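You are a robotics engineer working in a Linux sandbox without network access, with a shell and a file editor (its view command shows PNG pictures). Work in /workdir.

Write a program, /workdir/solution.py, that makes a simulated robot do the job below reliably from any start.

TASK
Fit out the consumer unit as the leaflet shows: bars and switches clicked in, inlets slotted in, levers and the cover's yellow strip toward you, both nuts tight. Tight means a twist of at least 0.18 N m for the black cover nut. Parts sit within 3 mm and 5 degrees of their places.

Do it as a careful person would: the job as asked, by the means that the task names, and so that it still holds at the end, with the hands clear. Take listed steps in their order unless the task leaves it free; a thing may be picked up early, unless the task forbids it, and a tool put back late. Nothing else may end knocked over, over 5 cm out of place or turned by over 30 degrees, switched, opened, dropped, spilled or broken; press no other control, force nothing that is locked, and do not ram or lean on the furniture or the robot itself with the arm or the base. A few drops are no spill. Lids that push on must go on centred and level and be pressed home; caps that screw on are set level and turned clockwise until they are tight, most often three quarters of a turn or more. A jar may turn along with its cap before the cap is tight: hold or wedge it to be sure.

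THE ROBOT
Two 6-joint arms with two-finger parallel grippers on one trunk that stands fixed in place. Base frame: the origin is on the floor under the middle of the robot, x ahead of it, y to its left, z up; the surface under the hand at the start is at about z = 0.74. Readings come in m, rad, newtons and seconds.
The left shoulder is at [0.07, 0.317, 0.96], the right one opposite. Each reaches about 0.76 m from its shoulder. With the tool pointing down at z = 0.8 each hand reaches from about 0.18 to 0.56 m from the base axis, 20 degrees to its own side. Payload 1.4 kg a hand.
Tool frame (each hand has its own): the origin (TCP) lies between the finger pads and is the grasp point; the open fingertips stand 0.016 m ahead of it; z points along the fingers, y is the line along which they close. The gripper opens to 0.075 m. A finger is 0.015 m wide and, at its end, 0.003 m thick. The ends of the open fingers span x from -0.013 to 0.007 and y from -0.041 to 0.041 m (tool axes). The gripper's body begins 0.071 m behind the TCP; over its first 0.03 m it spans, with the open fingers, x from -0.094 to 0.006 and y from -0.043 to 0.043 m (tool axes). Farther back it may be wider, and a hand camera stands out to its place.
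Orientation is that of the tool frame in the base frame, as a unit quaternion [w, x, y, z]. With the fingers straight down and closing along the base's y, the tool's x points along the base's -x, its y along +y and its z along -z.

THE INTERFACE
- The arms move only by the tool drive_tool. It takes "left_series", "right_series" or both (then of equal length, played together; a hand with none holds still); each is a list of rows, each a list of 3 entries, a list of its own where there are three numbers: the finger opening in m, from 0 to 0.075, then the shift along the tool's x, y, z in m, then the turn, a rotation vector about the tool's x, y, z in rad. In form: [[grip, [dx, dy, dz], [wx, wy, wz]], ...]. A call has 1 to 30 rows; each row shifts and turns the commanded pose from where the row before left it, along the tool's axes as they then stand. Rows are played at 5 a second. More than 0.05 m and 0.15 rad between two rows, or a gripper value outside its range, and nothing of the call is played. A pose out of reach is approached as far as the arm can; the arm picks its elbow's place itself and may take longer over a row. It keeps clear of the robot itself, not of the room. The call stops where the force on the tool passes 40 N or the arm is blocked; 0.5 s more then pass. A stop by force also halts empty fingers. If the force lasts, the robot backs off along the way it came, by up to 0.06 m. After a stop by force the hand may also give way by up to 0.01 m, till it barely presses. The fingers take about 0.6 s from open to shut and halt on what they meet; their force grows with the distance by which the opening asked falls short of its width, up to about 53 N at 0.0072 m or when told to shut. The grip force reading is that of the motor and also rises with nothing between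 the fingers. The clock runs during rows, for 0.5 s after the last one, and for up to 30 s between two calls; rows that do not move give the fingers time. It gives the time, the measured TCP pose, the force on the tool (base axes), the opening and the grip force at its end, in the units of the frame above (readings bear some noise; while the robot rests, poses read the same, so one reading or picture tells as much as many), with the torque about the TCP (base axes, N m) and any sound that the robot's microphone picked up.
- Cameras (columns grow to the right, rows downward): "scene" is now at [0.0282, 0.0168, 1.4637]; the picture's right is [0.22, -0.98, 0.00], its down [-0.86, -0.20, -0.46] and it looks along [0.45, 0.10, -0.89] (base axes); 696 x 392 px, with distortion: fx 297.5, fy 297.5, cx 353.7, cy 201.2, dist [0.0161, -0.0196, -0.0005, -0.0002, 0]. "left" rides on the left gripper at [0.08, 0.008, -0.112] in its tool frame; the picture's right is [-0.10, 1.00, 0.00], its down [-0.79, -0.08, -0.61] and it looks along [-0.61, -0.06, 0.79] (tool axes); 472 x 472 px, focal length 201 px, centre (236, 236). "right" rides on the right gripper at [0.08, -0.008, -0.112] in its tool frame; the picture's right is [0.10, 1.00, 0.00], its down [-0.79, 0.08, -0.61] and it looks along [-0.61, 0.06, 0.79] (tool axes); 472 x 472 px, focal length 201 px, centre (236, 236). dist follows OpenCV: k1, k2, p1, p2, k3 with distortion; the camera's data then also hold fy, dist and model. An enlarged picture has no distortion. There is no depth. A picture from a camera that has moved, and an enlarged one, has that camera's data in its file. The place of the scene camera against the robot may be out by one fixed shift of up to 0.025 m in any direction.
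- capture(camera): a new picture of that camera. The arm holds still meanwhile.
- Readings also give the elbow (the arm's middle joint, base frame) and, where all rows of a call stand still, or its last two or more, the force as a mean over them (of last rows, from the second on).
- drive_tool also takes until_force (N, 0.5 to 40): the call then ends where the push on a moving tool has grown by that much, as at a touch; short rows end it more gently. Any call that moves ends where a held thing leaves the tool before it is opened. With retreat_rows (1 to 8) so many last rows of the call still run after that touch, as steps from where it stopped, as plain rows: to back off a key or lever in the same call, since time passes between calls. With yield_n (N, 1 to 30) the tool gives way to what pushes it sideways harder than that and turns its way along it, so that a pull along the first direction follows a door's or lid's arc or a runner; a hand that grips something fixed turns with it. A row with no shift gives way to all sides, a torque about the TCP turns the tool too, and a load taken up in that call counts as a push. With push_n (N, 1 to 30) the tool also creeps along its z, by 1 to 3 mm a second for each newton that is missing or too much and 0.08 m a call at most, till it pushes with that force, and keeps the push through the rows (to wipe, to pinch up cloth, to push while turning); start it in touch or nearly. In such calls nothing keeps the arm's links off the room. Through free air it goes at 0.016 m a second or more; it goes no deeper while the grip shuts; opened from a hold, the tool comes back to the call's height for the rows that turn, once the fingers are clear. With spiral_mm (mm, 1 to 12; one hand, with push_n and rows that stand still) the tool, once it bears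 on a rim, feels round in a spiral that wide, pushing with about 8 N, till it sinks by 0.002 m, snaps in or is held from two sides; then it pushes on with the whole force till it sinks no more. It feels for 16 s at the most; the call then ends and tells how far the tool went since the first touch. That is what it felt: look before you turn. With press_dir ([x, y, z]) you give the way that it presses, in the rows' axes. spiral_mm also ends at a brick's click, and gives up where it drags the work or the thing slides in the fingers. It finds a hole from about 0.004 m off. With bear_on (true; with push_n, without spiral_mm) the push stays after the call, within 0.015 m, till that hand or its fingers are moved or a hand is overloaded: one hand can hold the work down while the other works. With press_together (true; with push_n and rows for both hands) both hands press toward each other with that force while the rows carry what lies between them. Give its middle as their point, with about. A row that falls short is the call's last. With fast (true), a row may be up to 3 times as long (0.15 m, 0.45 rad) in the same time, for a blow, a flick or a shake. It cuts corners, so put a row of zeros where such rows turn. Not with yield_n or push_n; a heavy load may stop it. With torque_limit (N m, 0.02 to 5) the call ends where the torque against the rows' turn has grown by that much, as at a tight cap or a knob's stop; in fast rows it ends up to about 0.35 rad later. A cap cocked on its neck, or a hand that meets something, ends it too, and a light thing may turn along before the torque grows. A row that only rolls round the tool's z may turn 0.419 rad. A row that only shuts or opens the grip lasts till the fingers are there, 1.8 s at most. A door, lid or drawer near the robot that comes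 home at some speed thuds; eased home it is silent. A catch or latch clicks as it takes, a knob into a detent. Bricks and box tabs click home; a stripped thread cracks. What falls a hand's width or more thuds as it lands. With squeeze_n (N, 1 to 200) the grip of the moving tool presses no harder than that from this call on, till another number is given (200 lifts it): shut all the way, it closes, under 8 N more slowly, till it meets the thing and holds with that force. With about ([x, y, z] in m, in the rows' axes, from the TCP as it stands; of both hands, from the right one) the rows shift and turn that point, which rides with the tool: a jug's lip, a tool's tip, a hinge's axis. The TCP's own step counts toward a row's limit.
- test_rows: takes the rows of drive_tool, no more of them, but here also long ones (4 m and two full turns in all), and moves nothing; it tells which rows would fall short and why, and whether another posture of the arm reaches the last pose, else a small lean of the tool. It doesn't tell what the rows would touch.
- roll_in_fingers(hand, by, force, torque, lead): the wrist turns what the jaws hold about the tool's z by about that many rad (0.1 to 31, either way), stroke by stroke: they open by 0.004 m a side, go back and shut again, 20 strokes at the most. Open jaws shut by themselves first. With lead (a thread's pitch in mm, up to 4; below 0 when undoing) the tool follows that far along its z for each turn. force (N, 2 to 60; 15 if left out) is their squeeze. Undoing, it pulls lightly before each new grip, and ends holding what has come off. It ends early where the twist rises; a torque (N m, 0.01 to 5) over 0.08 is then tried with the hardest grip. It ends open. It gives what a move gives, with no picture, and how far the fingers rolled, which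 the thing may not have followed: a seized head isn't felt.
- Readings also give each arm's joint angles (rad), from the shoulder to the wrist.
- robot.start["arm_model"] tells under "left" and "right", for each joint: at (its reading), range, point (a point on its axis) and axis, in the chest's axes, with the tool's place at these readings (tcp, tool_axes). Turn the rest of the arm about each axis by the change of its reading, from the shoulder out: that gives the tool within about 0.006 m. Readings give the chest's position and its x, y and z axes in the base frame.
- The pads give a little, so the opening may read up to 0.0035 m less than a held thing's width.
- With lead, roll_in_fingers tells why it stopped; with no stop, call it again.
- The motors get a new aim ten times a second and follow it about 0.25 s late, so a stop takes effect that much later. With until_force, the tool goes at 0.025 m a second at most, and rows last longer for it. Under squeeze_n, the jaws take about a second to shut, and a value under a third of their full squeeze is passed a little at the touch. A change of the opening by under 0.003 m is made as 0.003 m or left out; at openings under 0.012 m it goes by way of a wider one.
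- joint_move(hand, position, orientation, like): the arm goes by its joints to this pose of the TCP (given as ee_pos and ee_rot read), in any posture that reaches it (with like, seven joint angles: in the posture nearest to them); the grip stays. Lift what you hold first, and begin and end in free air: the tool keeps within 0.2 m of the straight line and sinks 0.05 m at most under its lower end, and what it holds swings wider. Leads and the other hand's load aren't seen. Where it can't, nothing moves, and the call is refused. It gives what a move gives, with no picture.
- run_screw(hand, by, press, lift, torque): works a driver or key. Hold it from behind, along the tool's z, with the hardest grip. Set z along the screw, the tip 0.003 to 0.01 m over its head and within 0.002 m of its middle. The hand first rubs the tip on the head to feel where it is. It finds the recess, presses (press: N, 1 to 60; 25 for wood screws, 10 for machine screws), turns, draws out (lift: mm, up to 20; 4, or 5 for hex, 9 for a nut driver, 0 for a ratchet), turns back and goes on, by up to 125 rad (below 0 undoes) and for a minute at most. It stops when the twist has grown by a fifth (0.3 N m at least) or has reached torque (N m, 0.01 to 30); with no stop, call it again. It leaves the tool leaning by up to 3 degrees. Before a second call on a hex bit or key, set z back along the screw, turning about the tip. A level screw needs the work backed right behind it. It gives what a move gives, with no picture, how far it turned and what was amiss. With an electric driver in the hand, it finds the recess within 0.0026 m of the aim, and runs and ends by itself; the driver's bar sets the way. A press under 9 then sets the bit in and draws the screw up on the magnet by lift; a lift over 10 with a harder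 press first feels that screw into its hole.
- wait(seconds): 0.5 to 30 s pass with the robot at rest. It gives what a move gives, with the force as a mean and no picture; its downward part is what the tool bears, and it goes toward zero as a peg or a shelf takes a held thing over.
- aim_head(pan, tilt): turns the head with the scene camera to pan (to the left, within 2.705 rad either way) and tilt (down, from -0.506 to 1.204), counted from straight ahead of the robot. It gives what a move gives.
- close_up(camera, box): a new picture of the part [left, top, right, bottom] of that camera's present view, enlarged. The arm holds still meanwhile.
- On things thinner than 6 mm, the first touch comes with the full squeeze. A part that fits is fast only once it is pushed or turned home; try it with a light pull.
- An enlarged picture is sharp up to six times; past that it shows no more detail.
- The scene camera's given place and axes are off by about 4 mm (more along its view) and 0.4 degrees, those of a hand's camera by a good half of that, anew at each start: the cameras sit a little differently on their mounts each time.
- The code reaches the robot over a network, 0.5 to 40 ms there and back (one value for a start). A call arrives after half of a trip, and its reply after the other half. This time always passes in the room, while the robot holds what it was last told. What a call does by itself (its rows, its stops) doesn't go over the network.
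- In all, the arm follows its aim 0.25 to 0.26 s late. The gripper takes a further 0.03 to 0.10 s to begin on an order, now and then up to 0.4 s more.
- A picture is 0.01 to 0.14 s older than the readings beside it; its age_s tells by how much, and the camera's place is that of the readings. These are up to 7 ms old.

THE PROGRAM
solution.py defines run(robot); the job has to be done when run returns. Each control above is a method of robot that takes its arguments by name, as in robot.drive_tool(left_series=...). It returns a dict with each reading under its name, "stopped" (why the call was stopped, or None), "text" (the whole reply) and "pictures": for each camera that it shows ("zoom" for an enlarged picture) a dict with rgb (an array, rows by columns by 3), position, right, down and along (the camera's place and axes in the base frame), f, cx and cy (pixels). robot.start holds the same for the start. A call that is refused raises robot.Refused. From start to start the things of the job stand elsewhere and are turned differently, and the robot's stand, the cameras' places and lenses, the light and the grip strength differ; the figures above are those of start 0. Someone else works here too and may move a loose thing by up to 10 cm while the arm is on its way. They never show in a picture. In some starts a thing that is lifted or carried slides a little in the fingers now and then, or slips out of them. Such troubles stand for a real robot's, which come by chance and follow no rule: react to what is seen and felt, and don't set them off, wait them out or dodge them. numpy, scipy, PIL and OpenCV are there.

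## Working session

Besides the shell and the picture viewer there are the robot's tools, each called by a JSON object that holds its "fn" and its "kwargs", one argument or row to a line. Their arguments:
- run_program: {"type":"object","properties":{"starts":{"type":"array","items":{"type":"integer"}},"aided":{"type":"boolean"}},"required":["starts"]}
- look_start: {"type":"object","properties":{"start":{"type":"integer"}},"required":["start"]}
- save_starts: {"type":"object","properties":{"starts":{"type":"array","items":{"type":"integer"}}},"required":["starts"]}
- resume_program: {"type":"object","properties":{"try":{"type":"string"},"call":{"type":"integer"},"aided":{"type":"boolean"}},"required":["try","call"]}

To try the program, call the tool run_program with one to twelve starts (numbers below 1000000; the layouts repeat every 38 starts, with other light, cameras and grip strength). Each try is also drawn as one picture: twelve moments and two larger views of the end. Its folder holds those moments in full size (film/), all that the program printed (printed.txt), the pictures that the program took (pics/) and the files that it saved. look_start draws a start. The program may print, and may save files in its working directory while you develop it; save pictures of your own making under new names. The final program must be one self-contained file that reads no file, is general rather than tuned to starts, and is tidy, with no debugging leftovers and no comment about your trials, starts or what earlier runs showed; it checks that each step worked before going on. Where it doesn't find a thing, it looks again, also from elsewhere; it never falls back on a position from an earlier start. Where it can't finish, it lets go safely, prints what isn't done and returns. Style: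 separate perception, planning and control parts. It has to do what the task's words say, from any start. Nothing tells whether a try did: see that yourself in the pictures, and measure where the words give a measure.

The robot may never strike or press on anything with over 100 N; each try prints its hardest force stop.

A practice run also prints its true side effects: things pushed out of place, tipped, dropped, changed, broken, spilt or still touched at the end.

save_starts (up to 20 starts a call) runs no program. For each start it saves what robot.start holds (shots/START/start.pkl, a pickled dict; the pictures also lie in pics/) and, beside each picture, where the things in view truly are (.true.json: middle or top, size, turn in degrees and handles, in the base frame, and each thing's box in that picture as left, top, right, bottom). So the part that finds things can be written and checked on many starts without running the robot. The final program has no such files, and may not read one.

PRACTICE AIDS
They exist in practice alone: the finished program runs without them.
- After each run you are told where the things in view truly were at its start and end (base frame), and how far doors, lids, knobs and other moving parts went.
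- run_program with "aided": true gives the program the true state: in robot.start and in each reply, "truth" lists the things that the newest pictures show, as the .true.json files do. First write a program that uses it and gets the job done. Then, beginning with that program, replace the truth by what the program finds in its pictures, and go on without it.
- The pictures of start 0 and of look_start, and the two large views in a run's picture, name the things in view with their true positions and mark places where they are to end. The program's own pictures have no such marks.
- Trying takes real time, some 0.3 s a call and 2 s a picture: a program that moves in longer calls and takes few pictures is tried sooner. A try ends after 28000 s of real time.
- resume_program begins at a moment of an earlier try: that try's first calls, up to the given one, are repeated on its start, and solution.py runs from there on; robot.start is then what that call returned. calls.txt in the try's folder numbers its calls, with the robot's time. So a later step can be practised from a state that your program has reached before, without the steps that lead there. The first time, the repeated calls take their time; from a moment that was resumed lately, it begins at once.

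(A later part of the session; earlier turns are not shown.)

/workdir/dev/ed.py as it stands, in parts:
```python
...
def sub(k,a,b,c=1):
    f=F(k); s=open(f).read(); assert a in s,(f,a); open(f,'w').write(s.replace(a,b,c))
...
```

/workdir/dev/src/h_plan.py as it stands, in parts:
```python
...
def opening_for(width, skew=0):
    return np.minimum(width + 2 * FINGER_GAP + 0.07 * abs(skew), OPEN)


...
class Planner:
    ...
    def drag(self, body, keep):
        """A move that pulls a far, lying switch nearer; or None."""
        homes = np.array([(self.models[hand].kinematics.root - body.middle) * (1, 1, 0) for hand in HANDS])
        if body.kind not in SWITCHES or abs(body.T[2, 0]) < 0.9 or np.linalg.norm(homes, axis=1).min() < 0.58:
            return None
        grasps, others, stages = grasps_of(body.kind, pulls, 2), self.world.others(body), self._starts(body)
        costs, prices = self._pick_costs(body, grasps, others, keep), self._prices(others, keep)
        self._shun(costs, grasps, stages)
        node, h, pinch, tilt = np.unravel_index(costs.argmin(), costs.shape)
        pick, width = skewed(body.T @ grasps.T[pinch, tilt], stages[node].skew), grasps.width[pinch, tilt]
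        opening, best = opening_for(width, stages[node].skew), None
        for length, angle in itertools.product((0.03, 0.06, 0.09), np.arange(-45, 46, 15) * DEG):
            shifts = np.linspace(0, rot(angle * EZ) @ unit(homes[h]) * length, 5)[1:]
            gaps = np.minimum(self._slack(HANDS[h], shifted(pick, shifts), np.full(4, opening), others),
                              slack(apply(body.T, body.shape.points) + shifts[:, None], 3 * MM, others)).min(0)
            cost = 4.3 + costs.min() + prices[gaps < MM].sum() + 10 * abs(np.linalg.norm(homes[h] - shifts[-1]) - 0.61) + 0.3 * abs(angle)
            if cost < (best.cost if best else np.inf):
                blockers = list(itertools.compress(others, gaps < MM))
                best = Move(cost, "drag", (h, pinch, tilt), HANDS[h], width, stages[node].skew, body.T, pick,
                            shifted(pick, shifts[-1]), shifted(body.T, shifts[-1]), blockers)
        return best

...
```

```bash
cd /workdir/dev; cat src/j_job.py
```

```text
# ======================================================================================
# Control: the job
# ======================================================================================

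Step = collections.namedtuple("Step", "name kind place mouth")  # mouth: the height at which it meets its guides


def leaflet_steps():
    """The parts in the leaflet's order, with their places in the unit's frame."""
    rows = [(kind, (x, BAR_Y, FLOOR), 6) for kind, x in zip(("earth bar", "neutral bar", "neutral bar"), BAR_X)]
    rows += [("inlet", (x, INLET_Y, FLOOR), 23.3) for x in INLET_X]
    used = 0
    for kind in ["main switch"] + (["leakage switch"] + ["breaker"] * 3) * 2:
        modules = 2 if kind in WIDE_SWITCHES else 1
        rows.append((kind, ((used + modules / 2 - 6) * PITCH, 0, RAIL_SEAT), 5.5))
        used += modules
    rows += [("cover", (0, 0, COVER_SEAT), STUD_FREE)]
    rows += [("nut", (side * POST_X, 0, THREAD_START), STUD_TOP - THREAD_START) for side in SIDES]
    return [Step("%s (part %d)" % (kind, k + 1), kind, pose(np.array(place) * MM), mouth * MM)
            for k, (kind, place, mouth) in enumerate(rows)]


class Job:
    PARKED = (115 * DEG, 0.05, 0.2, 1.3, 0, 0)
    READY = (-0.5, 0.05, 0.3, 1.2, 0, 0)
    NUT_SQUEEZE, NUT_TORQUE = 36, 0.45  # with this squeeze the fingers slip before the thread can strip

    def __init__(self, robot):
        self.robot, self.steps = robot, leaflet_steps()
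        self.arms = {hand: Arm(robot, hand) for hand in HANDS}
        self.arm = self.head = self.world = self.planner = self.taken = None
        self.steps_done = self.snaps_before_part = self.unheard_latches = 0

    def begin(self):
        """Takes the arms out of the view, finds the things and gets to know both hands."""
        for arm in self.arms.values():
            arm.jump(self.posture(arm, self.PARKED))
        kinds = [step.kind for step in self.steps]
        for pan in (0, -0.15, 0.15):
            self.head = Head(self.robot, pan)
            picture = self.head.picture()
            world = World(*survey(picture, kinds), kinds)
            if world.of_kind("unit"):
                break
        else:
            raise Trouble("the consumer unit cannot be seen")
        self.world, self.head.T = world, picture.T
        say("survey", len(self.world.bodies), keep(picture, Outline(picture, self.world.bodies)))
        if self.missing():
            self.find_in(Finder(picture))
        self.planner = Planner(self.world, {hand: arm.model for hand, arm in self.arms.items()})
        for hand in HANDS[::-1]:
            self.get_to_know(hand)
        self.search_with_hands(picture)

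    @staticmethod
    def posture(arm, left_angles):
        return np.array(left_angles) * (1 if arm.hand == "left" else (-1, 1, 1, 1, -1, -1))

    def use(self, hand):
        """Makes this hand the working one; the other keeps out of the way."""
        if self.arm and self.arm.hand != hand:
            self.travel(self.posture(self.arm, self.PARKED))
            self.arm.adrift = True  # a stop of the other arm changes this one's command, too
        self.arm = self.arms.get(hand)

    def get_to_know(self, hand):
        """Finds where a hand truly is, from postures that are far apart."""
        self.use(hand)
        arm = self.arm
        self.travel(self.posture(arm, self.READY))
        arm.find_own_fingers()
        marks = [apply(body.T, body.shape.points[:int(150 * body.shape.radius)]) for body in self.world.bodies if body.kind != "leaflet"]
        postures, in_view = self.router(arm).viewpoints(arm.mount, np.vstack(marks))
        postures = list(postures[in_view.sum(1) > 25][:40])
        for _ in range(min(9, len(postures))):
            doubts = np.array([np.linalg.norm(arm.model.doubt(q)[:3]) for q in postures])
            if doubts.max() < 2.7 * MM:
                return
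            self.travel(postures.pop(np.argmax(np.log(doubts) - 0.1 * np.abs(np.array(postures) - arm.q).sum(1))))
            arm.look(self.world, wide=True)
        raise Trouble("the %s hand's camera does not show the things where they should be" % hand)

    def router(self, arm):
        load = apply(arm.hold, arm.held.shape.points[:150]) if arm.held else np.zeros((0, 3))
        return Router(self.world, arm.model, max(arm.opening, arm.grip), load)

    def travel(self, q):
        arm = self.arm
        if arm.adrift:
            with contextlib.suppress(self.robot.Refused):
                arm.jump(arm.q)
        way = self.router(arm).way(arm.q, q)
        if way is None:
            raise Trouble("there is no free way for the %s arm" % arm.hand)
        arm.follow(way)

    def look(self, target=None):
        return self.arm.look(self.world, target)

    def missing(self):
        return self.world.missing(arm.held for arm in self.arms.values() if arm.held)

    def find_in(self, finder, occluders=()):
        found = finder.find(self.missing(), self.world.bodies + list(occluders), thorough=True)
        say("  found", [(b.kind, b.middle / MM, b.T[2, :3], b.q) for b in found], keep(finder.picture, Outline(finder.picture, self.world.bodies + found)))
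        self.world.bodies += found
        sort_wide_switches(self.world.loose())

    def search_with_hands(self, scene, views=8):
        """Looks for missing things with the hands' cameras, in the likeliest places first."""
        spots, weights = self.world.hiding_places(scene)
        for _ in range(views):
            if not self.missing():
                break
            options = []
            for arm in self.arms.values():
                postures, in_view = self.router(arm).viewpoints(arm.mount, spots, 600)
                cameras = (arm.model.rough_chain(postures)[2] @ arm.mount)[:, None, :3, 3]
                worth = (in_view * unit(cameras - spots)[..., 2] ** 3) @ weights * (1.5 if arm is self.arm else 1)
                options.append((worth.max(), arm.hand, postures[worth.argmax()]))
            _, hand, posture = max(options, key=lambda option: option[0])
            self.use(hand)
            self.travel(posture)
            picture = self.look().picture
            self.find_in(Finder(picture, picture.T[:2, 3] - 0.35, picture.T[:2, 3] + 0.35), self.arm.fingers())
            weights *= np.where(self.world.spots_in_view(picture, spots), 0.2, 1) * np.where(picture.holds(picture.project(spots)), 0.6, 1)
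        self.world.lost_at = []

    def take_stock(self):
        """Checks all things on the table anew and searches for those that are missing."""
        self.use(None)
        picture = self.head.picture()
        self.world.review(picture)
        self.find_in(Finder(picture))
        self.search_with_hands(picture)

    def look_around(self, target=None):
        """Looks with the hand's and the scene camera before the hand goes down."""
        fit = self.look(target)
        for picture in [fit.picture] * fit.good + [self.head.picture(2, 1)]:
            self.world.notice_gaps(picture)
        if self.world.lost_at and self.missing():
            raise Trouble("a %s is no longer where it was" % self.missing()[0])
        if fit.bad:
            self.planner.shunned.append((self.arm.hand, raised(self.arm.pose, -Planner.LIFT)))
            raise Trouble("the %s hand's camera does not show the things where they should be" % self.arm.hand)
        return fit

    def carry(self, *poses, **options):
        """Brings the held thing through these poses."""
        self.arm.move(*(T @ inv(self.arm.hold) for T in poses), **options)

    def off(self, T):
        """Where the held thing is in the frame of a pose."""
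        return (inv(T) @ self.arm.held_pose)[:3, 3]

    def identify(self, body, fit):
        """Makes sure of a loose thing's place, and of a switch's kind and side; tells whether these were as known."""
        kind, T = body.kind, body.T
        others = near(body, self.world.bodies) + self.arm.fingers()
        if fit.support(body)[0] < 0.65 and refit_resting(fit.picture, body, others) < 0.55:
            self.world.lose(body)
            self.find_in(Finder(fit.picture, body.middle[:2] - 0.2, body.middle[:2] + 0.2), self.arm.fingers())
            if self.missing():
                raise Trouble("the %s is not where it should be" % kind)
            self.world.lost_at = []
            return False
        if kind in SWITCHES:
            read_lever(fit.picture, body, others)
            sort_wide_switches(self.world.loose())
        return body.kind == kind and gap(body.T, T)[1] < 1

    def close_on(self, body, move):
        """Shuts the fingers on a thing; gives the tool's due pose, or None if it has to be planned anew."""
        body.T = move.source
        self.use(move.hand)
        arm = self.arm
        arm.grip = opening_for(move.width, move.skew)
        self.travel(arm.joints_for(raised(move.pick, Planner.LIFT)))
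        if not self.identify(body, self.look_around(body)):
            return None
        deeper = 4 * MM * unit(move.pick[:3, 2] * (1, 1, 0)) * (move.aim == "drag")
        grasp = inv(move.source) @ move.pick
        arm.move(raised(body.T @ grasp, 0.035), body.T @ grasp)
        for _ in range(2):
            self.look(body)
            say("  at", err(body.T @ grasp, arm.pose))
            if gap(arm.pose, body.T @ grasp)[0] > 1.5 * MM:
                arm.move(body.T @ grasp)
            if gap(arm.pose, body.T @ grasp)[0] < 4 * MM:
                if deeper.any():
                    arm.move(shifted(body.T @ grasp, deeper), touching=True)
                arm.set_grip(0)
                return body.T @ grasp
        self.planner.shunned.append((arm.hand, move.pick))
        raise Trouble("the fingers did not get round the %s" % body.kind)

    def drag(self, body, move):
        """Pulls a thing along the table, and finds it again."""
        arm, shift = self.arm, (move.place - move.pick)[:3, 3]
        say("  drag", arm.opening / MM, shift / MM, arm.kinematics.bend(arm.q))
        if arm.opening > move.width - 6 * MM:
            arm.move(shifted(arm.pose, shift + 2 * MM * EZ), speed=0.2, touching=True)
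            body.T = shifted(body.T, shift)
        else:
            self.planner.shunned.append((arm.hand, move.pick))
        arm.set_grip(max(arm.opening + FINGER_GAP, opening_for(move.width, move.skew)))
        arm.move(raised(arm.pose, Planner.LIFT))
        self.identify(body, self.look(body))

    def lift(self, body, move, due):
        """Lifts a thing that the fingers have shut on."""
        arm = self.arm
        if not -4 * MM < arm.opening - move.width < 2 * MM + 0.017 * abs(move.skew):
            self.planner.shunned.append((arm.hand, move.pick))
            say("  opening", arm.opening / MM)
            arm.set_grip(max(arm.opening + 2 * FINGER_GAP, opening_for(move.width, move.skew)))
            raise Trouble("the fingers did not close on the %s" % body.kind)
        self.world.bodies = [other for other in self.world.bodies if other is not body]
        self.taken = move
        miss = inv(arm.pose) @ due
        grasp = grasps_of(body.kind).T[move.grasp[1:]]
        body.T = arm.pose @ pose(miss[:3, 3] * (1, 0, 1), rot(rotvec(miss) * EY)) @ inv(grasp)
        arm.take(body)
        clear = shifted(arm.pose, self.world.way_out(body))
        arm.move(clear, raised(clear, Planner.LIFT))
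        if move.skew:  # the fingers may or may not have turned it
            arm.choose_hold(between(arm.hold, inv(move.pick) @ move.source, (0, 1, 0.5)))
        self.look()
        say("  hold", err(np.eye(4), arm.hold @ grasp), arm.opening / MM, 'w', arm.lag.values[-1])

    def let_go(self, room=FINGER_GAP):
        arm, body = self.arm, self.arm.held
        body.T = arm.held_pose
        arm.set_grip(arm.opening + 2 * room)
        arm.take(None)
        self.world.bodies.append(body)
        arm.move(raised(arm.pose, Planner.LIFT))

    def set_down(self, move):
        arm, body = self.arm, self.arm.held
        self.travel(arm.joints_for(raised(move.place, Planner.LIFT)))
        if body.kind == "cover":  # it hides the table from the cameras
            self.look()
        else:
            self.look_around()
        T = move.place @ arm.hold
        T = raised(T, TABLE_Z - MM - apply(T, body.shape.corners)[..., 2].min())
        self.carry(T, touching=True)
        say("  down", err(T, arm.held_pose), 'w', arm.lag.values[-1])
        self.let_go()
        body.T = shifted(move.target, (body.middle - apply(move.target, body.shape.middle)) * (1, 1, 0))
        fit = self.look(body)
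        say("  rests", fit.support(body))
        self.identify(body, fit)

    def hover(self, T, tolerance):
        """Brings the held thing to a pose in free air, as exactly as the joints allow."""
        for _ in range(3):
            self.carry(T)
            say("  hover", err(T, self.arm.held_pose))
            if np.abs(self.off(T)[:2]).max() < tolerance:
                break
        if np.linalg.norm(self.off(T)) > 15 * MM:
            raise Trouble("something is in the way of the %s" % self.arm.held.kind)

    def mount(self, step, move):
        arm, body, seat = self.arm, self.arm.held, move.target
        aside = self.world.unit.T[:3, 0] * 3.5 * MM * (body.kind in SWITCHES)
        self.travel(arm.joints_for(shifted(seat @ inv(arm.hold), 2 * aside + Planner.LIFT * EZ)))
        self.look()
        self.carry(shifted(seat, aside + max(0.035, step.mouth + 0.015) * EZ))
        self.look()
        self.snaps_before_part = self.snaps()
        checkpoint(self, "hover", step, move)
        drop = (seat - self.world.unit.T @ step.place)[2, 3] * (step.kind not in SWITCHES)
        if not self.insert(step._replace(mouth=max(step.mouth - drop, 0)), seat):
            self.planner.shunned.append((arm.hand, move.place))
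            raise Trouble("the %s does not go into its place" % body.kind)
        self.let_go(FINGER_GAP + 0.06 * abs(seat[2, 1]))
        body.T, body.fixed = self.world.unit.T @ step.place, True
        if not self.sits(body, body.T):
            self.count_as_loose(body)
            raise Trouble("the %s has not stayed in its place" % body.kind)

    def count_as_loose(self, body):
        """Finds out how a part lies that is not in its seat."""
        body.fixed = False
        picture = self.look().picture
        support = refit_tumbled(picture, body, near(body, self.world.bodies) + self.arm.fingers())
        say("  tumbled", support, err(self.world.unit.T, body.T), keep(picture, Outline(picture, [body], self.world.others(body))))
        if support < 0.55:
            self.world.lose(body)

    def snaps(self):
        return sum(arm.snaps for arm in self.arms.values())

    def close_latches(self, part):
        """Presses on the last parts until as many latches have been heard to take as there are parts."""
        parts = [body for body in self.world.bodies if body.fixed and body.kind in LATCHING]

        def lacking():
            return len(parts) - self.snaps() + sum(arm.pops for arm in self.arms.values())

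        for body in parts[:-5:-1]:
            if lacking() > self.unheard_latches:
                self.press_home(body)
            if self.snaps() == self.snaps_before_part:
                self.count_as_loose(part)
                raise Trouble("the %s does not click in" % part.kind)
        self.unheard_latches = lacking()
        say("  latches lacking", lacking())

    def press_home(self, body):
        """Presses on the middle of a part with the shut fingers, clear of its lever and button."""
        spot = (0, 0, 26) if body.kind in BARS else (0, 1, 66.4)
        plan = self.planner.poke(apply(body.T, np.array(spot) * MM))
        if plan:
            hand, tool = plan
            self.use(hand)
            self.arm.grip, snaps = 0, self.snaps()
            self.travel(self.arm.joints_for(raised(tool, 0.04)))
            self.look()
            say("  poke", hand, 'tilt %.0f' % (np.arccos(-tool[2, 2]) / DEG))
            self.arm.move(raised(tool, 0.015), tool, touching=True)
            self.press_until_snap(snaps, 2 * PAD)
            self.arm.move(raised(tool, 0.04))

    def proud(self, seat):
        """How far the higher end of the held thing is above its seat."""
        half = self.arm.held.shape.high[0]
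        return apply(inv(seat) @ self.arm.held_pose, np.outer(SIDES, half * EX))[:, 2].max()

    def sits(self, body, seat):
        """Whether the hand's camera shows a thing in its seat, and not rather some way above it."""
        picture, twin = self.look().picture, Body(body.kind, seat)
        others, seated, high = near(body, self.world.bodies) + self.arm.fingers(), 0, 0
        for twin.T in (raised(seat, height * MM) for height in (0, 5, 10, 20)):
            freedom = Freedom([twin], twin.middle, (0.4 * MM, 0.4 * MM, 2 * MM))
            support = Fit([picture], [twin], [freedom], others, (8, 5, 3)).support()[0]
            if twin.T[2, 3] - seat[2, 3] < 3 * MM:
                seated = max(seated, support)
            else:
                high = max(high, support)
        say("  sits", seated, high)
        return seated > max(0.25 if body.kind == "inlet" else 0.52, high - 0.15)

    def insert(self, step, seat):
        """Tries to bring the held thing home from above; later tries aim against the misses and ever farther aside."""
        misses = np.zeros(3)
        for count in range(14 if step.kind in ("nut", "cover") else 6):
            aim = rot(2.4 * count * EZ) @ EX * 0.45 * MM * np.sqrt(count) - misses / (count + 1)
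            snaps = self.snaps()
            self.lower_into_mouth(step, raised(seat @ pose(aim), step.mouth))
            say("  seen", err(seat, self.arm.held_pose), "bend", self.arm.kinematics.bend(self.arm.q))
            misses += 0.7 * np.clip(self.off(seat) - aim, -5 * MM, 5 * MM) * (1, 1, 0)
            if self.click_in(seat, snaps) if step.kind in LATCHING else self.slide_in(step, seat):
                return True
            self.carry(raised(seat, step.mouth + 12 * MM))
            self.look()
        return False

    def lower_into_mouth(self, step, T):
        if step.kind == "inlet":
            self.rock_in(T)
        else:
            self.hover(raised(T, 5 * MM), 1.2 * MM if step.kind in LATCHING else 0.8 * MM)
            self.carry(raised(T, -7 * MM), speed=0.1, touching=True)
        self.look()

    def click_in(self, seat, snaps_before):
        """Presses the held part on until it snaps; a leaning one is only laid on, as it would jump the rail."""
        snapped = self.snaps() > snaps_before
        if np.abs(self.off(seat)[:2]).max() > (6 if snapped else 2.7) * MM or self.proud(seat) > 8 * MM:
            return False
        if not snapped and seat[2, 1] > 0.02:
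            return self.proud(seat) < 3 * MM and self.off(seat)[1] > -1.5 * MM
        if not snapped:
            self.press_until_snap(snaps_before, PAD)
        return self.snaps() > snaps_before

    def slide_in(self, step, seat):
        """Lowers the held part to its seat if its guides have taken it; an inlet may drop the last bit."""
        if np.abs(self.off(seat)[:2]).max() > 4.5 * MM or self.proud(seat) > max(step.mouth - 2 * MM, 2.5 * MM):
            return False
        for depth in (2 * MM, 8 * MM):
            self.carry(raised(seat, -depth), speed=0.15, touching=True)
            say("  seat", err(seat, self.arm.held_pose))
            if self.proud(seat) < 2.5 * MM:
                return True
        return step.kind == "inlet" and self.proud(seat) < step.mouth - 8 * MM

    def rock_in(self, T):
        """Dips one end of an inlet into its guide, leans it against that, and lets the other end follow."""
        def way(side):
            stages = ((-1.7, 11, 12), (-1.7, 0, 12), (3, -1, 12), (3, -4, 0), (0, -9, 0))  # mm out, mm up, degrees
            return np.array([T @ pose((side * x * MM, 0, z * MM), rot(side * angle * DEG * EY)) for x, z, angle in stages])

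        def ease(poses):
            tool = poses[0] @ inv(self.arm.hold)
            return min(self.arm.model.rough_joints(tool)[1], 0.2) - 0.4 * tool[2, 2]

        above, *rest = max(map(way, SIDES), key=ease)
        self.hover(above, 1.2 * MM)
        self.carry(*rest, speed=0.15, touching=True)

    def press_until_snap(self, snaps_before, point):
        """Bears down ever harder at a point of the tool, and eases off again."""
        arm, start = self.arm, self.arm.command
        try:
            for _ in range(8):
                if self.snaps() > snaps_before or np.linalg.norm(arm.force) > 32:
                    break
                arm.push(-5 * EZ, point)
            say("  pressed", 5 * _, arm.force, self.snaps() > snaps_before)
            arm.send(np.linspace(arm.command, start, 5)[1:])
        except Trouble:  # a stop takes the load off by itself
            if arm.slipped:
                raise

    def tighten(self, nut):
        """Turns a nut down to the cover, until it sinks no more but stops the hand or makes the fingers slip."""
        plan = self.planner.stroke(nut)
        if not plan:
            raise Trouble("no hand can turn the nut")
        hand, stroke = plan
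        say("stroke", hand, len(stroke), 'tilt %.0f' % (np.arccos(-stroke[0, 2, 2]) / DEG))
        self.use(hand)
        self.arm.grip = 2 * (nut.shape.high[0] + FINGER_GAP)
        self.travel(self.arm.joints_for(raised(nut.T @ stroke[0], Planner.LIFT)))
        self.look()
        self.arm.move(nut.T @ stroke[0])
        mark, idle = np.inf, 0  # the last height that was a gain, and the turns made in vain since
        while idle < 4:
            height = self.nut_height(nut)
            if height < mark - 0.35 * MM:
                mark, idle = height, 0
            if idle > 1.1 and height < 2.2 * MM:
                self.arm.move(raised(self.arm.pose, Planner.LIFT))
                return
            turns, stopped = self.turn_once(nut, stroke)
            idle += max(turns, 0.3 * stopped, 0.05)
        raise Trouble("the nut does not get tight")

    def nut_height(self, nut):
        """Measures how far a nut on its stud is above the cover."""
        picture = self.look().picture
        Fit([picture], [nut], [Freedom([nut], nut.middle, (0, 0, 3 * MM))], self.world.others(nut) + self.arm.fingers(), (12, 6, 3))
        return nut.T[2, 3] - self.world.unit.T[2, 3] - (COVER_SEAT + COVER_TOP) * MM

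    def turn_once(self, nut, stroke):
        """Grips, turns, lets go and goes back; gives the turns made, and whether the nut stopped them."""
        arm, ajar = self.arm, self.arm.grip
        arm.set_grip(0, squeeze_n=self.NUT_SQUEEZE)
        try:
            if not 0.02 < arm.opening < 0.028:
                raise Trouble("the fingers did not close on the nut")
            stopped = arm.twist(raised(nut.T, -1.5 * MM) @ stroke, self.NUT_TORQUE)
            done = np.argmin([gap(arm.pose, T)[1] for T in nut.T @ stroke])
            say("  twist", stopped, done, 'h', (nut.T[2, 3] - self.world.unit.T[2, 3]) / MM - COVER_SEAT - COVER_TOP, err(nut.T @ stroke[done], arm.pose), arm.force, arm.reply[arm.hand + "_ft_torque"][2], arm.opening / MM)
        finally:
            arm.set_grip(ajar, squeeze_n=200)
        arm.move(*nut.T @ stroke[done::-1], speed=1.1)
        return done / 24, stopped

    def choose(self, step):
        """The thing to move next, and how: the cheapest part for the step, or what has to give way to it."""
        place, planner = self.world.unit.T @ step.place, self.planner
        options = [(move, body) for body in self.world.loose(step.kind) if (move := planner.next_move(body, place))]
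        if not options:
            raise Trouble("no %s is within reach" % step.kind)
        move, body = min(options, key=lambda option: option[0].cost)
        for other in planner.hemmed_in(body, place) if move.aim == "mount" else ():
            if rescue := planner.next_move(other):
                move, body = rescue, other
        keep = []
        while move and move.blockers:
            keep.append(body)
            body = move.blockers[0]
            move = planner.next_move(body, None, keep)
        if not move:
            raise Trouble("a %s is in the way" % body.kind)
        return body, move

    def back_off(self):
        """Notes what has slipped out of the fingers, and raises the hand from the work."""
        arm = self.arm
        if arm and arm.held and (arm.slipped or arm.opening < 3 * MM):
            arm.held.T = arm.held_pose
            self.world.lose(arm.held)
            arm.take(None)
            arm.set_grip(arm.opening + 2 * FINGER_GAP)
        if arm and arm.pose[2, 3] < TABLE_Z + 0.11:
            arm.move(raised(arm.pose, Planner.LIFT))

    def empty_hands(self):
        """Puts what is held on a free spot, or else back where it was taken."""
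        for arm in self.arms.values():
            if arm.held:
                self.use(arm.hand)
                last = self.taken
                back = last._replace(place=last.pick, target=last.source)
                self.set_down(self.planner.first_move(Body(arm.held.kind, last.source), grasp=last.grasp) or back)

    def recover(self):
        """Gets back to empty hands and a known table."""
        self.back_off()
        if not self.missing():
            self.empty_hands()
        self.take_stock()
        self.empty_hands()

    def fetch(self, step):
        """Makes the next move that brings a part toward a step's place."""
        body, move = self.choose(step)
        say(step.name, "call", self.robot.n, body.kind, body.middle / MM, move.hand, move.cost, move.aim.replace("mount", "final"), 'tilt %.0f' % (np.arccos(-move.pick[2, 2]) / DEG), move.width / MM, 'skew %.0f lean %.0f' % (abs(move.skew) / DEG, move.target[2, 1] / DEG * (move.aim == "mount")))
        due = self.close_on(body, move)
        if due is not None and move.aim == "drag":
            self.drag(body, move)
        elif due is not None:
            self.lift(body, move, due)
            if move.aim == "mount":
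                self.mount(step, move)
            else:
                self.set_down(move)

    def advance(self, step):
        """Does the next thing that a step needs; tells whether the step is done."""
        checkpoint(self, "move", step)
        part = self.world.part_for(step)
        if not part:
            self.fetch(step)
        elif step.kind in LATCHING:
            self.close_latches(part)
        elif step.kind == "nut":
            self.tighten(part)
        return bool(part)

    def do(self, step):
        """Advances a step until it is done, and recovers from what goes wrong on the way."""
        reason, troubled = "it takes too many moves", False
        for _ in range(18):
            try:
                if troubled:
                    self.recover()
                    troubled = False
                if self.advance(step):
                    self.steps_done += 1
                    return
            except Trouble as trouble:
                say("TROUBLE", trouble); count_trouble(step)
                reason, troubled = str(trouble), True
        raise Trouble(reason)

    def finish(self):
        """Leaves the hands empty and clear of the work, and tells what is not done."""
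        for action in (self.back_off, self.empty_hands, lambda: self.use(None)) * 2:
            with contextlib.suppress(Trouble, self.robot.Refused):
                action()
        undone = [step.name for step in self.steps[self.steps_done:]]
        undone += ["%d latch(es) not heard to click" % self.unheard_latches] * (self.unheard_latches > 0)
        undone += ["putting down the " + arm.held.kind for arm in self.arms.values() if arm.held]
        print("Not done: %s." % ", ".join(undone) if undone else "The consumer unit is fitted out.")


def run(robot):
    job = Job(robot)
    try:
        job.begin()
        for step in job.steps:
            job.do(step)
    except (Trouble, robot.Refused) as trouble:
        print("Stopping: %s." % trouble)
    finally:
        job.finish()
```

```bash
cd /workdir/dev; cat src/i_arm.py src/g_world.py; cat ed.py; cat build.sh; cat exp9.py
```

```text
# ======================================================================================
# Control: one arm
# ======================================================================================


class Trouble(Exception):
    """A step did not work as planned."""


class Lag:
    """Learns how far the command has to lead each joint.

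    A Kalman filter holds six values each for: a plain offset, friction, friction that grows with
    the load, and sag under the load; its last value is the weight of the held thing.
    """
    SPREAD = np.r_[[0.002] * 6, [0.003] * 6, [0.03] * 6, [0.03] * 6, 0]
    JITTER = np.diag([0.55 * MM] * 3 + [0.002] * 3)  # of the tool's command

    def __init__(self, kinematics):
        self.kinematics = kinematics
        self.values = np.r_[[0] * 6, 0.006, 0.007, 0.007, 0.009, 0.009, 0.007, [0.05] * 6, [0] * 7]
        self.covariance = np.diag(self.SPREAD ** 2)

    def _terms(self, q, lead, centre):
        load = self.kinematics.weight_torques(q) / self.kinematics.STIFFNESS
        return np.column_stack([np.eye(6), np.diag(lead), np.diag(lead * np.abs(load)), np.diag(load),
                                self.kinematics.give(q, centre)[:, 2]])

    def predict(self, q, lead, centre):
        return self._terms(q, lead, centre) @ self.values

    def learn(self, q, lead, centre, lag, sliding_joints):
        H = self._terms(q, lead, centre)[sliding_joints]
        jitter = np.linalg.solve(self.kinematics.jacobian(q), self.JITTER)[sliding_joints]
        spread = H @ self.covariance @ H.T + jitter @ jitter.T + 0.0015 ** 2 * np.eye(len(H))
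        surprise = lag[sliding_joints] - H @ self.values
        gain = np.linalg.solve(spread, H @ self.covariance).T / max(1, surprise @ np.linalg.solve(spread, surprise) / 25)
        self.values += gain @ surprise
        self.covariance += np.diag(0.003 * self.SPREAD ** 2) - gain @ H @ self.covariance

    def restart(self, which, value, spread):
        """Sets some of the values anew."""
        self.values[which], self.covariance[which], self.covariance[:, which] = value, 0, 0
        self.covariance[which, which] = spread ** 2


class Arm:
    """Drives one arm to true poses in spite of its friction, and keeps track of what it holds."""
    ROW_SHIFT, ROW_TURN = 0.04, 0.13
    CLEAR_VIEW = (88, 0, 384, 296)  # the part of the hand camera's view above the gripper's body

    def __init__(self, robot, hand):
        self.robot, self.hand, start = robot, hand, robot.start
        self.kinematics = Kinematics(hand, start["arm_model"][hand], np.array(start["chest position"]))
        self.model, self.lag = ArmModel(self.kinematics), Lag(self.kinematics)
        self.q, self.play = self.kinematics.from_reading(start[hand + "_joint angles"]), np.zeros(6)
        self.snaps, self.pops, self.slipped = 0, 0, False
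        self.note(start)
        self.mount = inv(self.read_pose) @ camera_pose(start["pictures"][hand])
        self.command, self.sent, self.grip = self.q, self.read_pose, OPEN
        self.colours, self.adrift = None, True
        self.held, self.hold = None, np.eye(4)

    def note(self, reply):
        q = self.kinematics.from_reading(reply[self.hand + "_joint angles"])
        self.model.moved(q - self.q)
        self.q, self.reply = q, reply
        heard = str(reply.get("heard"))
        self.snaps += heard.count("snap") + heard.count("click")
        self.pops += heard.count("pop")
        self.opening = reply[self.hand + "_gripper_width"]
        self.force = np.array(reply[self.hand + "_wrist_force"])
        rotation = Rotation.from_quat(np.roll(reply[self.hand + "_ee_rot"], -1))
        self.read_pose = pose(reply[self.hand + "_ee_pos"], rotation.as_matrix())

    @property
    def pose(self):
        return self.model.tool(self.q, self.play)

    @property
    def held_pose(self):
        return self.pose @ self.hold

    def take(self, body):
        """Notes that the hand now holds this body, or nothing."""
        self.held, self.hold = body, inv(self.pose) @ body.T if body else np.eye(4)
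        self.slipped = False
        weight = WEIGHTS[body.kind] if body else 0
        self.lag.restart([-1], weight, 0.3 * weight)

    def jump(self, q):
        """Goes to these joint angles by the robot's own way; only for free air."""
        T = self.kinematics.forward(q)
        quaternion = np.roll(Rotation.from_matrix(T[:3, :3]).as_quat(), 1)
        self.play = np.clip(self.play + (q - self.q) / ArmModel.HALF_PLAY, -1, 1)
        self.note(self.robot.joint_move(hand=self.hand, position=T[:3, 3].tolist(), orientation=quaternion.tolist()))
        self.command, self.sent, self.adrift = np.array(q), T, False
        self.lag.restart(range(6), 0, 0.001)

    def lose_command(self):
        """Notes that the robot has set its command by itself, near the pose that it reads."""
        self.command, self.sent, self.adrift = self.q, self.kinematics.forward(self.q), True
        self.lag.restart(range(6), 0, 0.015)

    def send(self, commands, **options):
        """Plays commanded joint angles as rows of the tool; rows count to four decimals."""
        rows = []
        for T in self.kinematics.forward(commands):
            count = int(max(np.divide(gap(self.sent, T), (0.049, 0.148)))) + 1
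            for part in between(self.sent, T, np.arange(1, count + 1) / count):
                step = inv(self.sent) @ part
                twist = np.r_[step[:3, 3], rotvec(step)].round(4)
                twist *= np.abs(twist).max() > 1.5e-4
                self.sent = self.sent @ pose(twist[:3], rot(twist[3:]))
                rows.append([float(self.grip), twist[:3].tolist(), twist[3:].tolist()])
        self.command = commands[-1]
        for first in range(0, len(rows), 30):
            self.note(self.robot.drive_tool(**{self.hand + "_series": rows[first:first + 30]}, **options))
            if self.reply["stopped"] or "out of reach" in self.reply["text"] and len(commands) > 1:
                self.lose_command()
                self.slipped |= "left the tool" in self.reply["text"]
                raise Trouble("the %s arm fell short: %s" % (self.hand, self.reply["stopped"] or "out of reach"))

    def follow(self, way, speed=1.0, touching=False, **options):
        """Brings the joints' readings along a way, easing in and out and leading them by their friction."""
        way = np.vstack([self.q, way])
        poses = self.kinematics.forward(way)
        lengths = [max(np.divide(gap(a, b), (self.ROW_SHIFT, self.ROW_TURN))) for a, b in zip(poses, poses[1:])]
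        along = np.cumsum([0] + lengths)
        count = int(along[-1] / speed + min(4, along[-1])) + 3
        pace = np.minimum(np.minimum((np.arange(count) + 0.5) / 3, ((count - np.arange(count)) / 6) ** 2), 1)
        stops = along[-1] * np.cumsum(np.r_[0, pace]) / pace.sum()
        rows = np.column_stack([np.interp(stops, along, joint) for joint in way.T])
        if not touching and self.kinematics.bend(rows[-1]) < 0.8:
            rows = self._with_run_up(rows)
        centre = apply(self.hold, self.held.shape.middle) if self.held else PAD
        middle, full = (self.lag.predict(self.q, np.full(6, lead), centre) for lead in (0, 1))
        lead, commands = np.clip((self.command - self.q - middle) / (full - middle), -0.5, 0.5), []
        for before, after in zip(rows, rows[1:]):
            lead = np.clip(lead + (after - before) / 0.0015, -1, 1)
            self.play = np.clip(self.play + (after - before) / ArmModel.HALF_PLAY, -1, 1)
            commands.append(after + self.lag.predict(after, lead, centre))
        self.send(commands, **options)
        moved = ((self.q - rows[[0, -4]]) * lead).max(0) > 0.006
        self.play = np.clip(self.play - (rows[-1] - self.q) / ArmModel.HALF_PLAY * ~moved, -1, 1)
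        log("follow", self.hand, rows[0], rows[-1], self.q, self.command, lead, len(commands), touching, self.held and self.held.kind, self.lag.values.copy())
        if not touching:
            self.lag.learn(self.q, lead, centre, self.command - self.q, moved & (np.abs(lead) == 1))

    def _with_run_up(self, rows):
        """Lets a nearly straight arm end by stretching; else its friction would take a side by chance."""
        bend = self.kinematics.bend(rows[-1])
        fold = (np.sqrt(bend ** 2 + 0.035) - bend) * np.array([0, -0.5, 1, -0.5, 0, 0])
        rows = np.vstack([rows, rows[-1], rows[-1]])
        rows[-5:] += np.outer((0.6, 1, 0.5, 0.15, 0), fold)
        return rows

    def joints_for(self, T):
        """The readings at which the tool gets to T from here, with the play taken up on the way."""
        change = self.model.joints(T, self.play) - self.q
        q = self.model.joints(T, np.where(np.abs(change) > 0.001, np.sign(change), self.play))
        return np.clip(q, self.kinematics.low + 0.02, self.kinematics.high - 0.02)

    def move(self, *poses, speed=0.3, **options):
        """Brings the tool through these poses in straight lines."""
        way = []
        for A, B in zip((self.pose,) + poses, poses):
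            count = int(max(np.divide(gap(A, B), (0.015, 0.2)))) + 1
            way += [self.joints_for(step) for step in between(A, B, np.arange(1, count + 1) / count)]
        self.follow(way, speed, **options)

    def twist(self, poses, torque):
        """Turns a gripped thing through these poses; tells whether it has stopped the hand or thrown it off."""
        try:
            self.move(*poses, speed=1.1, touching=True, torque_limit=torque)
        except Trouble:
            if not any(word in str(self.reply["stopped"]) for word in ("torque", "left the tool")):
                raise
            return True
        return False

    def push(self, force, point=PAD):
        """Adds a force at a point of the tool to what the tool bears on."""
        self.send(np.linspace(self.command, self.command + self.kinematics.give(self.q, point) @ force, 3)[1:])

    def set_grip(self, opening, **options):
        self.grip = min(opening, OPEN)
        for _ in range(2):
            with contextlib.suppress(Trouble):
                return self.send([self.command], **options)

    def fingers(self):
        T = self.pose
        return [Body("finger " + name, T @ pose(side * self.opening / 2 * EY)) for name, side in zip("-+", SIDES)]

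    def picture(self, wide=False):
        if wide:
            data = self.robot.capture(camera=self.hand)["pictures"][self.hand]
            data = dict(data, rgb=data["rgb"][:self.CLEAR_VIEW[3]])
        else:
            data = self.robot.close_up(camera=self.hand, box=list(self.CLEAR_VIEW))["pictures"]["zoom"]
        if self.colours is None:
            self.colours = colour_table(data["rgb"])
        return Picture(data, self.colours, self.pose @ self.mount)

    def find_own_fingers(self):
        """Corrects where the camera sits on the gripper."""
        picture = self.picture(wide=True)
        fit = Fit([picture], self.fingers(), [Freedom([picture], picture.T[:3, 3], 3 * MM)], (), (12, 6, 3, 3), 400)
        say("mount", self.hand, ((inv(self.pose) @ picture.T - self.mount)[:3, 3] / MM), fit.support())
        if fit.support()[0] > 0.5:
            self.mount = inv(self.pose) @ picture.T

    def look(self, world, target=None, wide=False):
        """Measures the tool, what it holds and a loose target; gives the picture's fit."""
        picture, start = self.picture(wide), self.pose
        seen = [body for body in world.bodies if body.kind != "leaflet"
                and np.linalg.norm(body.middle - start[:3, 3]) < body.shape.radius + (0.5 if wide else 0.3)
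                and picture.holds(picture.project(apply(body.T, body.shape.points))).sum() > 30] or [world.unit]
        rest = [body for body in world.others(None) if body not in seen]
        held, before = [self.held] * bool(self.held), [body.T for body in seen]
        for attempt in range(3):
            root = self.model.doubt(self.q, self.play, attempt)
            picture.T, fingers = start @ self.mount, self.fingers()
            own = Freedom([picture] + fingers + held, start[:3, 3], basis=root)
            freedoms = [own] + [sliding(body, 2 * MM, min(2 * DEG, 2 * MM / body.shape.radius)) for body in seen if not body.fixed]
            for body in held:
                body.T = start @ self.hold
                freedoms.append(gripped(body, start, picture))
            if np.linalg.norm(root[:3]) > 4 * MM:
                align_roughly(picture, own, world, fingers + held)
            fit = Fit([picture], seen + held, freedoms, fingers + rest, (12, 6, 3))
            share, count = fit.support(*seen)
            fit.picture, fit.good, fit.bad = picture, share > 0.5, share <= 0.5 and count > 150
            for body, T in zip(seen, before):
                body.T = body.T if body is target and fit.good else T
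            if fit.good:
                log("look", self.hand, self.q, self.play, start, picture.T @ inv(self.mount), root, np.linalg.inv(fit.information)[:6, :6], self.held and self.held.kind, self.force)
                self.model.learn(self.q, self.play, picture.T @ inv(self.mount), np.linalg.inv(fit.information)[:6, :6], attempt)
            if fit.good or count < 40:
                break
        if self.held:
            self._follow_held(fit, fingers + seen)
        show(self, fit, start, attempt)
        if not fit.good:
            picture.T = start @ self.mount
        return fit

    def choose_hold(self, holds):
        """Finds out in which of these ways the held thing lies in the fingers."""
        picture, tool = self.picture(), self.pose
        refit(picture, self.held, self.fingers(), tool @ holds, lambda: gripped(self.held, tool, picture))
        self.hold = inv(tool) @ self.held.T

    def _follow_held(self, fit, others):
        """Notes how the held thing now lies in the fingers; it is searched for if it seems to have slid."""
        body, tool = self.held, fit.picture.T @ inv(self.mount)
        hold, support = inv(tool) @ body.T, fit.support(body)[0]
        slid = np.linalg.norm(apply(hold @ inv(self.hold), PAD) - PAD) > 2.5 * MM
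        if support > 0.45:
            self.hold = hold
        if slid or support < 0.6:
            better = refit_held(fit.picture, body, others, tool)
            say("  refit", support, better, slid, err(self.hold, inv(tool) @ body.T))
            if better > max(0.55, support + (0.03 if slid else 0.15)):
                self.hold = inv(tool) @ body.T


class Head:
    """The scene camera, aimed at the table once and for all."""

    def __init__(self, robot, pan):
        self.robot, self.colours = robot, None
        robot.aim_head(pan=pan, tilt=1.05)
        whole = Picture(robot.capture(camera="scene")["pictures"]["scene"], None)
        self.T, self.width = whole.T, whole.size[0]
        self.band = np.clip(whole.project([(0.9, 0, TABLE_Z + 0.07), (0.125, 0, TABLE_Z)])[:, 1], 0, whole.size[1])

    def picture(self, across=4, down=3):
        """The table, put together from so many enlarged parts."""
        rows = np.linspace(*self.band, down + 1).astype(int).tolist()
        columns = np.linspace(0, self.width, across + 1).astype(int).tolist()
        data = stitched([self.robot.close_up(camera="scene", box=[left, top, right, bottom])["pictures"]["zoom"]
                         for top, bottom in zip(rows, rows[1:]) for left, right in zip(columns, columns[1:])])
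        if self.colours is None:
            self.colours = colour_table(data["rgb"])
        return Picture(data, self.colours, self.T)


class World:
    """What is known of the table and of the things on it."""

    def __init__(self, outline, bodies, trunk, kinds):
        self.bodies, self.trunk, self.kinds = bodies, trunk, kinds
        self.lost_at = []  # where the missing things were last known to be
        hull = ConvexHull(outline)
        self.table_edges = hull.equations

    def of_kind(self, kind):
        return [body for body in self.bodies if body.kind == kind]

    @property
    def unit(self):
        return self.of_kind("unit")[0]

    def loose(self, kind=None):
        return [body for body in self.bodies if not body.fixed and kind in (None, body.kind)]

    def others(self, body):
        return [other for other in self.bodies + [self.trunk] if other is not body]

    def part_for(self, step):
        """The part that sits in a step's place, or None."""
        seated = (body for body in self.of_kind(step.kind) if body.fixed)
        return next((body for body in seated if gap(body.T, self.unit.T @ step.place)[0] < 9 * MM), None)

    def missing(self, held=()):
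        known = collections.Counter(body.kind for body in self.bodies + list(held))
        return list((collections.Counter(self.kinds) - known).elements())

    def lose(self, body):
        self.bodies = [other for other in self.bodies if other is not body]
        self.lost_at.append(body.middle)

    def notice_gaps(self, picture):
        """Counts the loose things as lost in whose place the picture shows bare table."""
        for body in self.loose():
            corners = apply(body.T, body.shape.corners)
            if picture.holds(picture.project(corners)).mean() > 0.5:
                pixels, _ = picture.grid(corners, 200)
                scenery = Scenery(picture, [body])
                solid, _, shade = scenery.cast(pixels)
                top = (solid >= 0) & (shade[:, 0] > 0.95 * scenery.colour[solid, 0]) & ~scenery.metal[solid]
                wood = (picture.classes_at(pixels[top]) == WOODEN).sum() / (top.sum() + 8)
                if wood > 0.25: say("  wood", body.kind, wood, picture.f)
                if wood > 0.62:
                    self.lose(body)

    def review(self, picture):
        """Counts the loose things as lost whose edges the picture does not show."""
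        for body in self.loose():
            twin = Body(body.kind, body.T)
            support, count = Fit([picture], [twin], [sliding(twin, 2 * MM, 2 * DEG)], self.others(body), (4, 3)).support()
            if support < 0.5 and count > 25:
                say("  review", body.kind, support, count)
                self.lose(body)

    def spots_in_view(self, picture, spots):
        pixels = picture.project(spots)
        return picture.holds(pixels, 0.08 * picture.size) & (Scenery(picture, self.others(None)).cast(pixels)[0] < 0)

    def hiding_places(self, scene):
        """Spots all over the table, weighted by how likely a thing lies there that the scene picture missed."""
        x, y = np.mgrid[0.14:0.8:0.02, -0.7:0.71:0.02].reshape(2, -1)
        spots = np.column_stack([x, y, np.full_like(x, TABLE_Z + 0.01)])
        spots = spots[(self.inside_table(spots + np.outer(x < 0.25, 0.05 * EX)) > 0) & (slack(spots[:, None], 0.0, self.bodies).min(1) > 0.008)]
        weights = 0.1 + ~self.spots_in_view(scene, spots) + 3 * (spots[:, 0] < 0.22) * (spots[:, 1] > -0.2)
        for place in self.lost_at:
            weights += 5 * np.exp(-(np.linalg.norm((spots - place)[:, :2], axis=1) / 0.1) ** 2)
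        return spots, weights

    def inside_table(self, points):
        """How far points lie inside the table's edge."""
        return -(points[:, :2] @ self.table_edges[:, :2].T + self.table_edges[:, 2]).max(1)

    def way_out(self, body):
        """The shift that brings a thing out from under the trunk."""
        points = apply(inv(self.trunk.T) @ body.T, body.shape.points) + (-6 * MM, 0, 0)
        front, side, _ = self.trunk.shape.high
        return (front - points[np.abs(points[:, 1]) < side + 0.012, 0]).max(initial=0) * np.array([1, 0, 0.1])

    def has_room(self, body, T):
        """Whether a thing could rest at T, on the table and clear of all others."""
        points = apply(T, body.shape.points[:300])
        overhang = 0.03 if body.kind == "cover" else -0.01
        return self.inside_table(points).min() > -overhang and not self.way_out(Body(body.kind, T)).any() and all(
            other.shape.distance(apply(inv(other.T), points), 0.01).min() > 8 * MM for other in self.others(body))
import glob
def F(k): return glob.glob('/workdir/dev/src/%s_*.py'%k)[0]
def sub(k,a,b,c=1):
    f=F(k); s=open(f).read(); assert a in s,(f,a); open(f,'w').write(s.replace(a,b,c))
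def span(k,a,b,new):
    """replace from a up to (not including) b; b None = end of file"""
    f=F(k); s=open(f).read(); i=s.index(a); j=len(s) if b is None else s.index(b,i+1); open(f,'w').write(s[:i]+new+s[j:])
#!/bin/bash
# usage: build.sh [exp file]   (dev build with logging)
cd /workdir; cat dev/src/*.py dev/devlib.py ${1:+dev/$1} > solution.py; python3 -m py_compile solution.py; rm -rf __pycache__

_run=run
def run(robot):
  try: _run(Spy(robot))
  except Exception: say(traceback.format_exc())
  import resource; say('mem',resource.getrusage(0).ru_maxrss//1000,'cpu',time.process_time())
  finish()
```

```bash
cd /workdir/dev; cp -r src src_s9; python3 - <<'E'
from ed import *
sub('h',"""        opening, best = opening_for(width, stages[node].skew), None
""","""        opening, aim, best = opening_for(width, stages[node].skew), min(np.linalg.norm(homes[h]) - 0.05, 0.61), None
""")
sub('h',"10 * abs(np.linalg.norm(homes[h] - shifts[-1]) - 0.61)","10 * abs(np.linalg.norm(homes[h] - shifts[-1]) - aim)")
E
time python3 p1.py 15 2>&1 | tail -8; ./build.sh exp9.py
```

```text
15 [534.1 -55.8] 37s  1:rL10/1.4 2:lR15/1.5 3:lrR5/1.2 4:L40x/2.5 5:R45x/2.9 6:R40x/2.4 7:rR35x/2.1 8:l(br)~~lrL20/1.6 9:lR35/2.4 10:R40/2.6 11:lR20/1.9 12:lR20/1.8 13:lR35/2.0 14:lR10/1.6 15:lR5/1.5 16:<11>lR5/1.4 17:l(nu)R35/2.2 18:L25/1.3 19:lR20/1.2
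real	0m37.713s
user	0m37.228s
sys	0m0.473s
```

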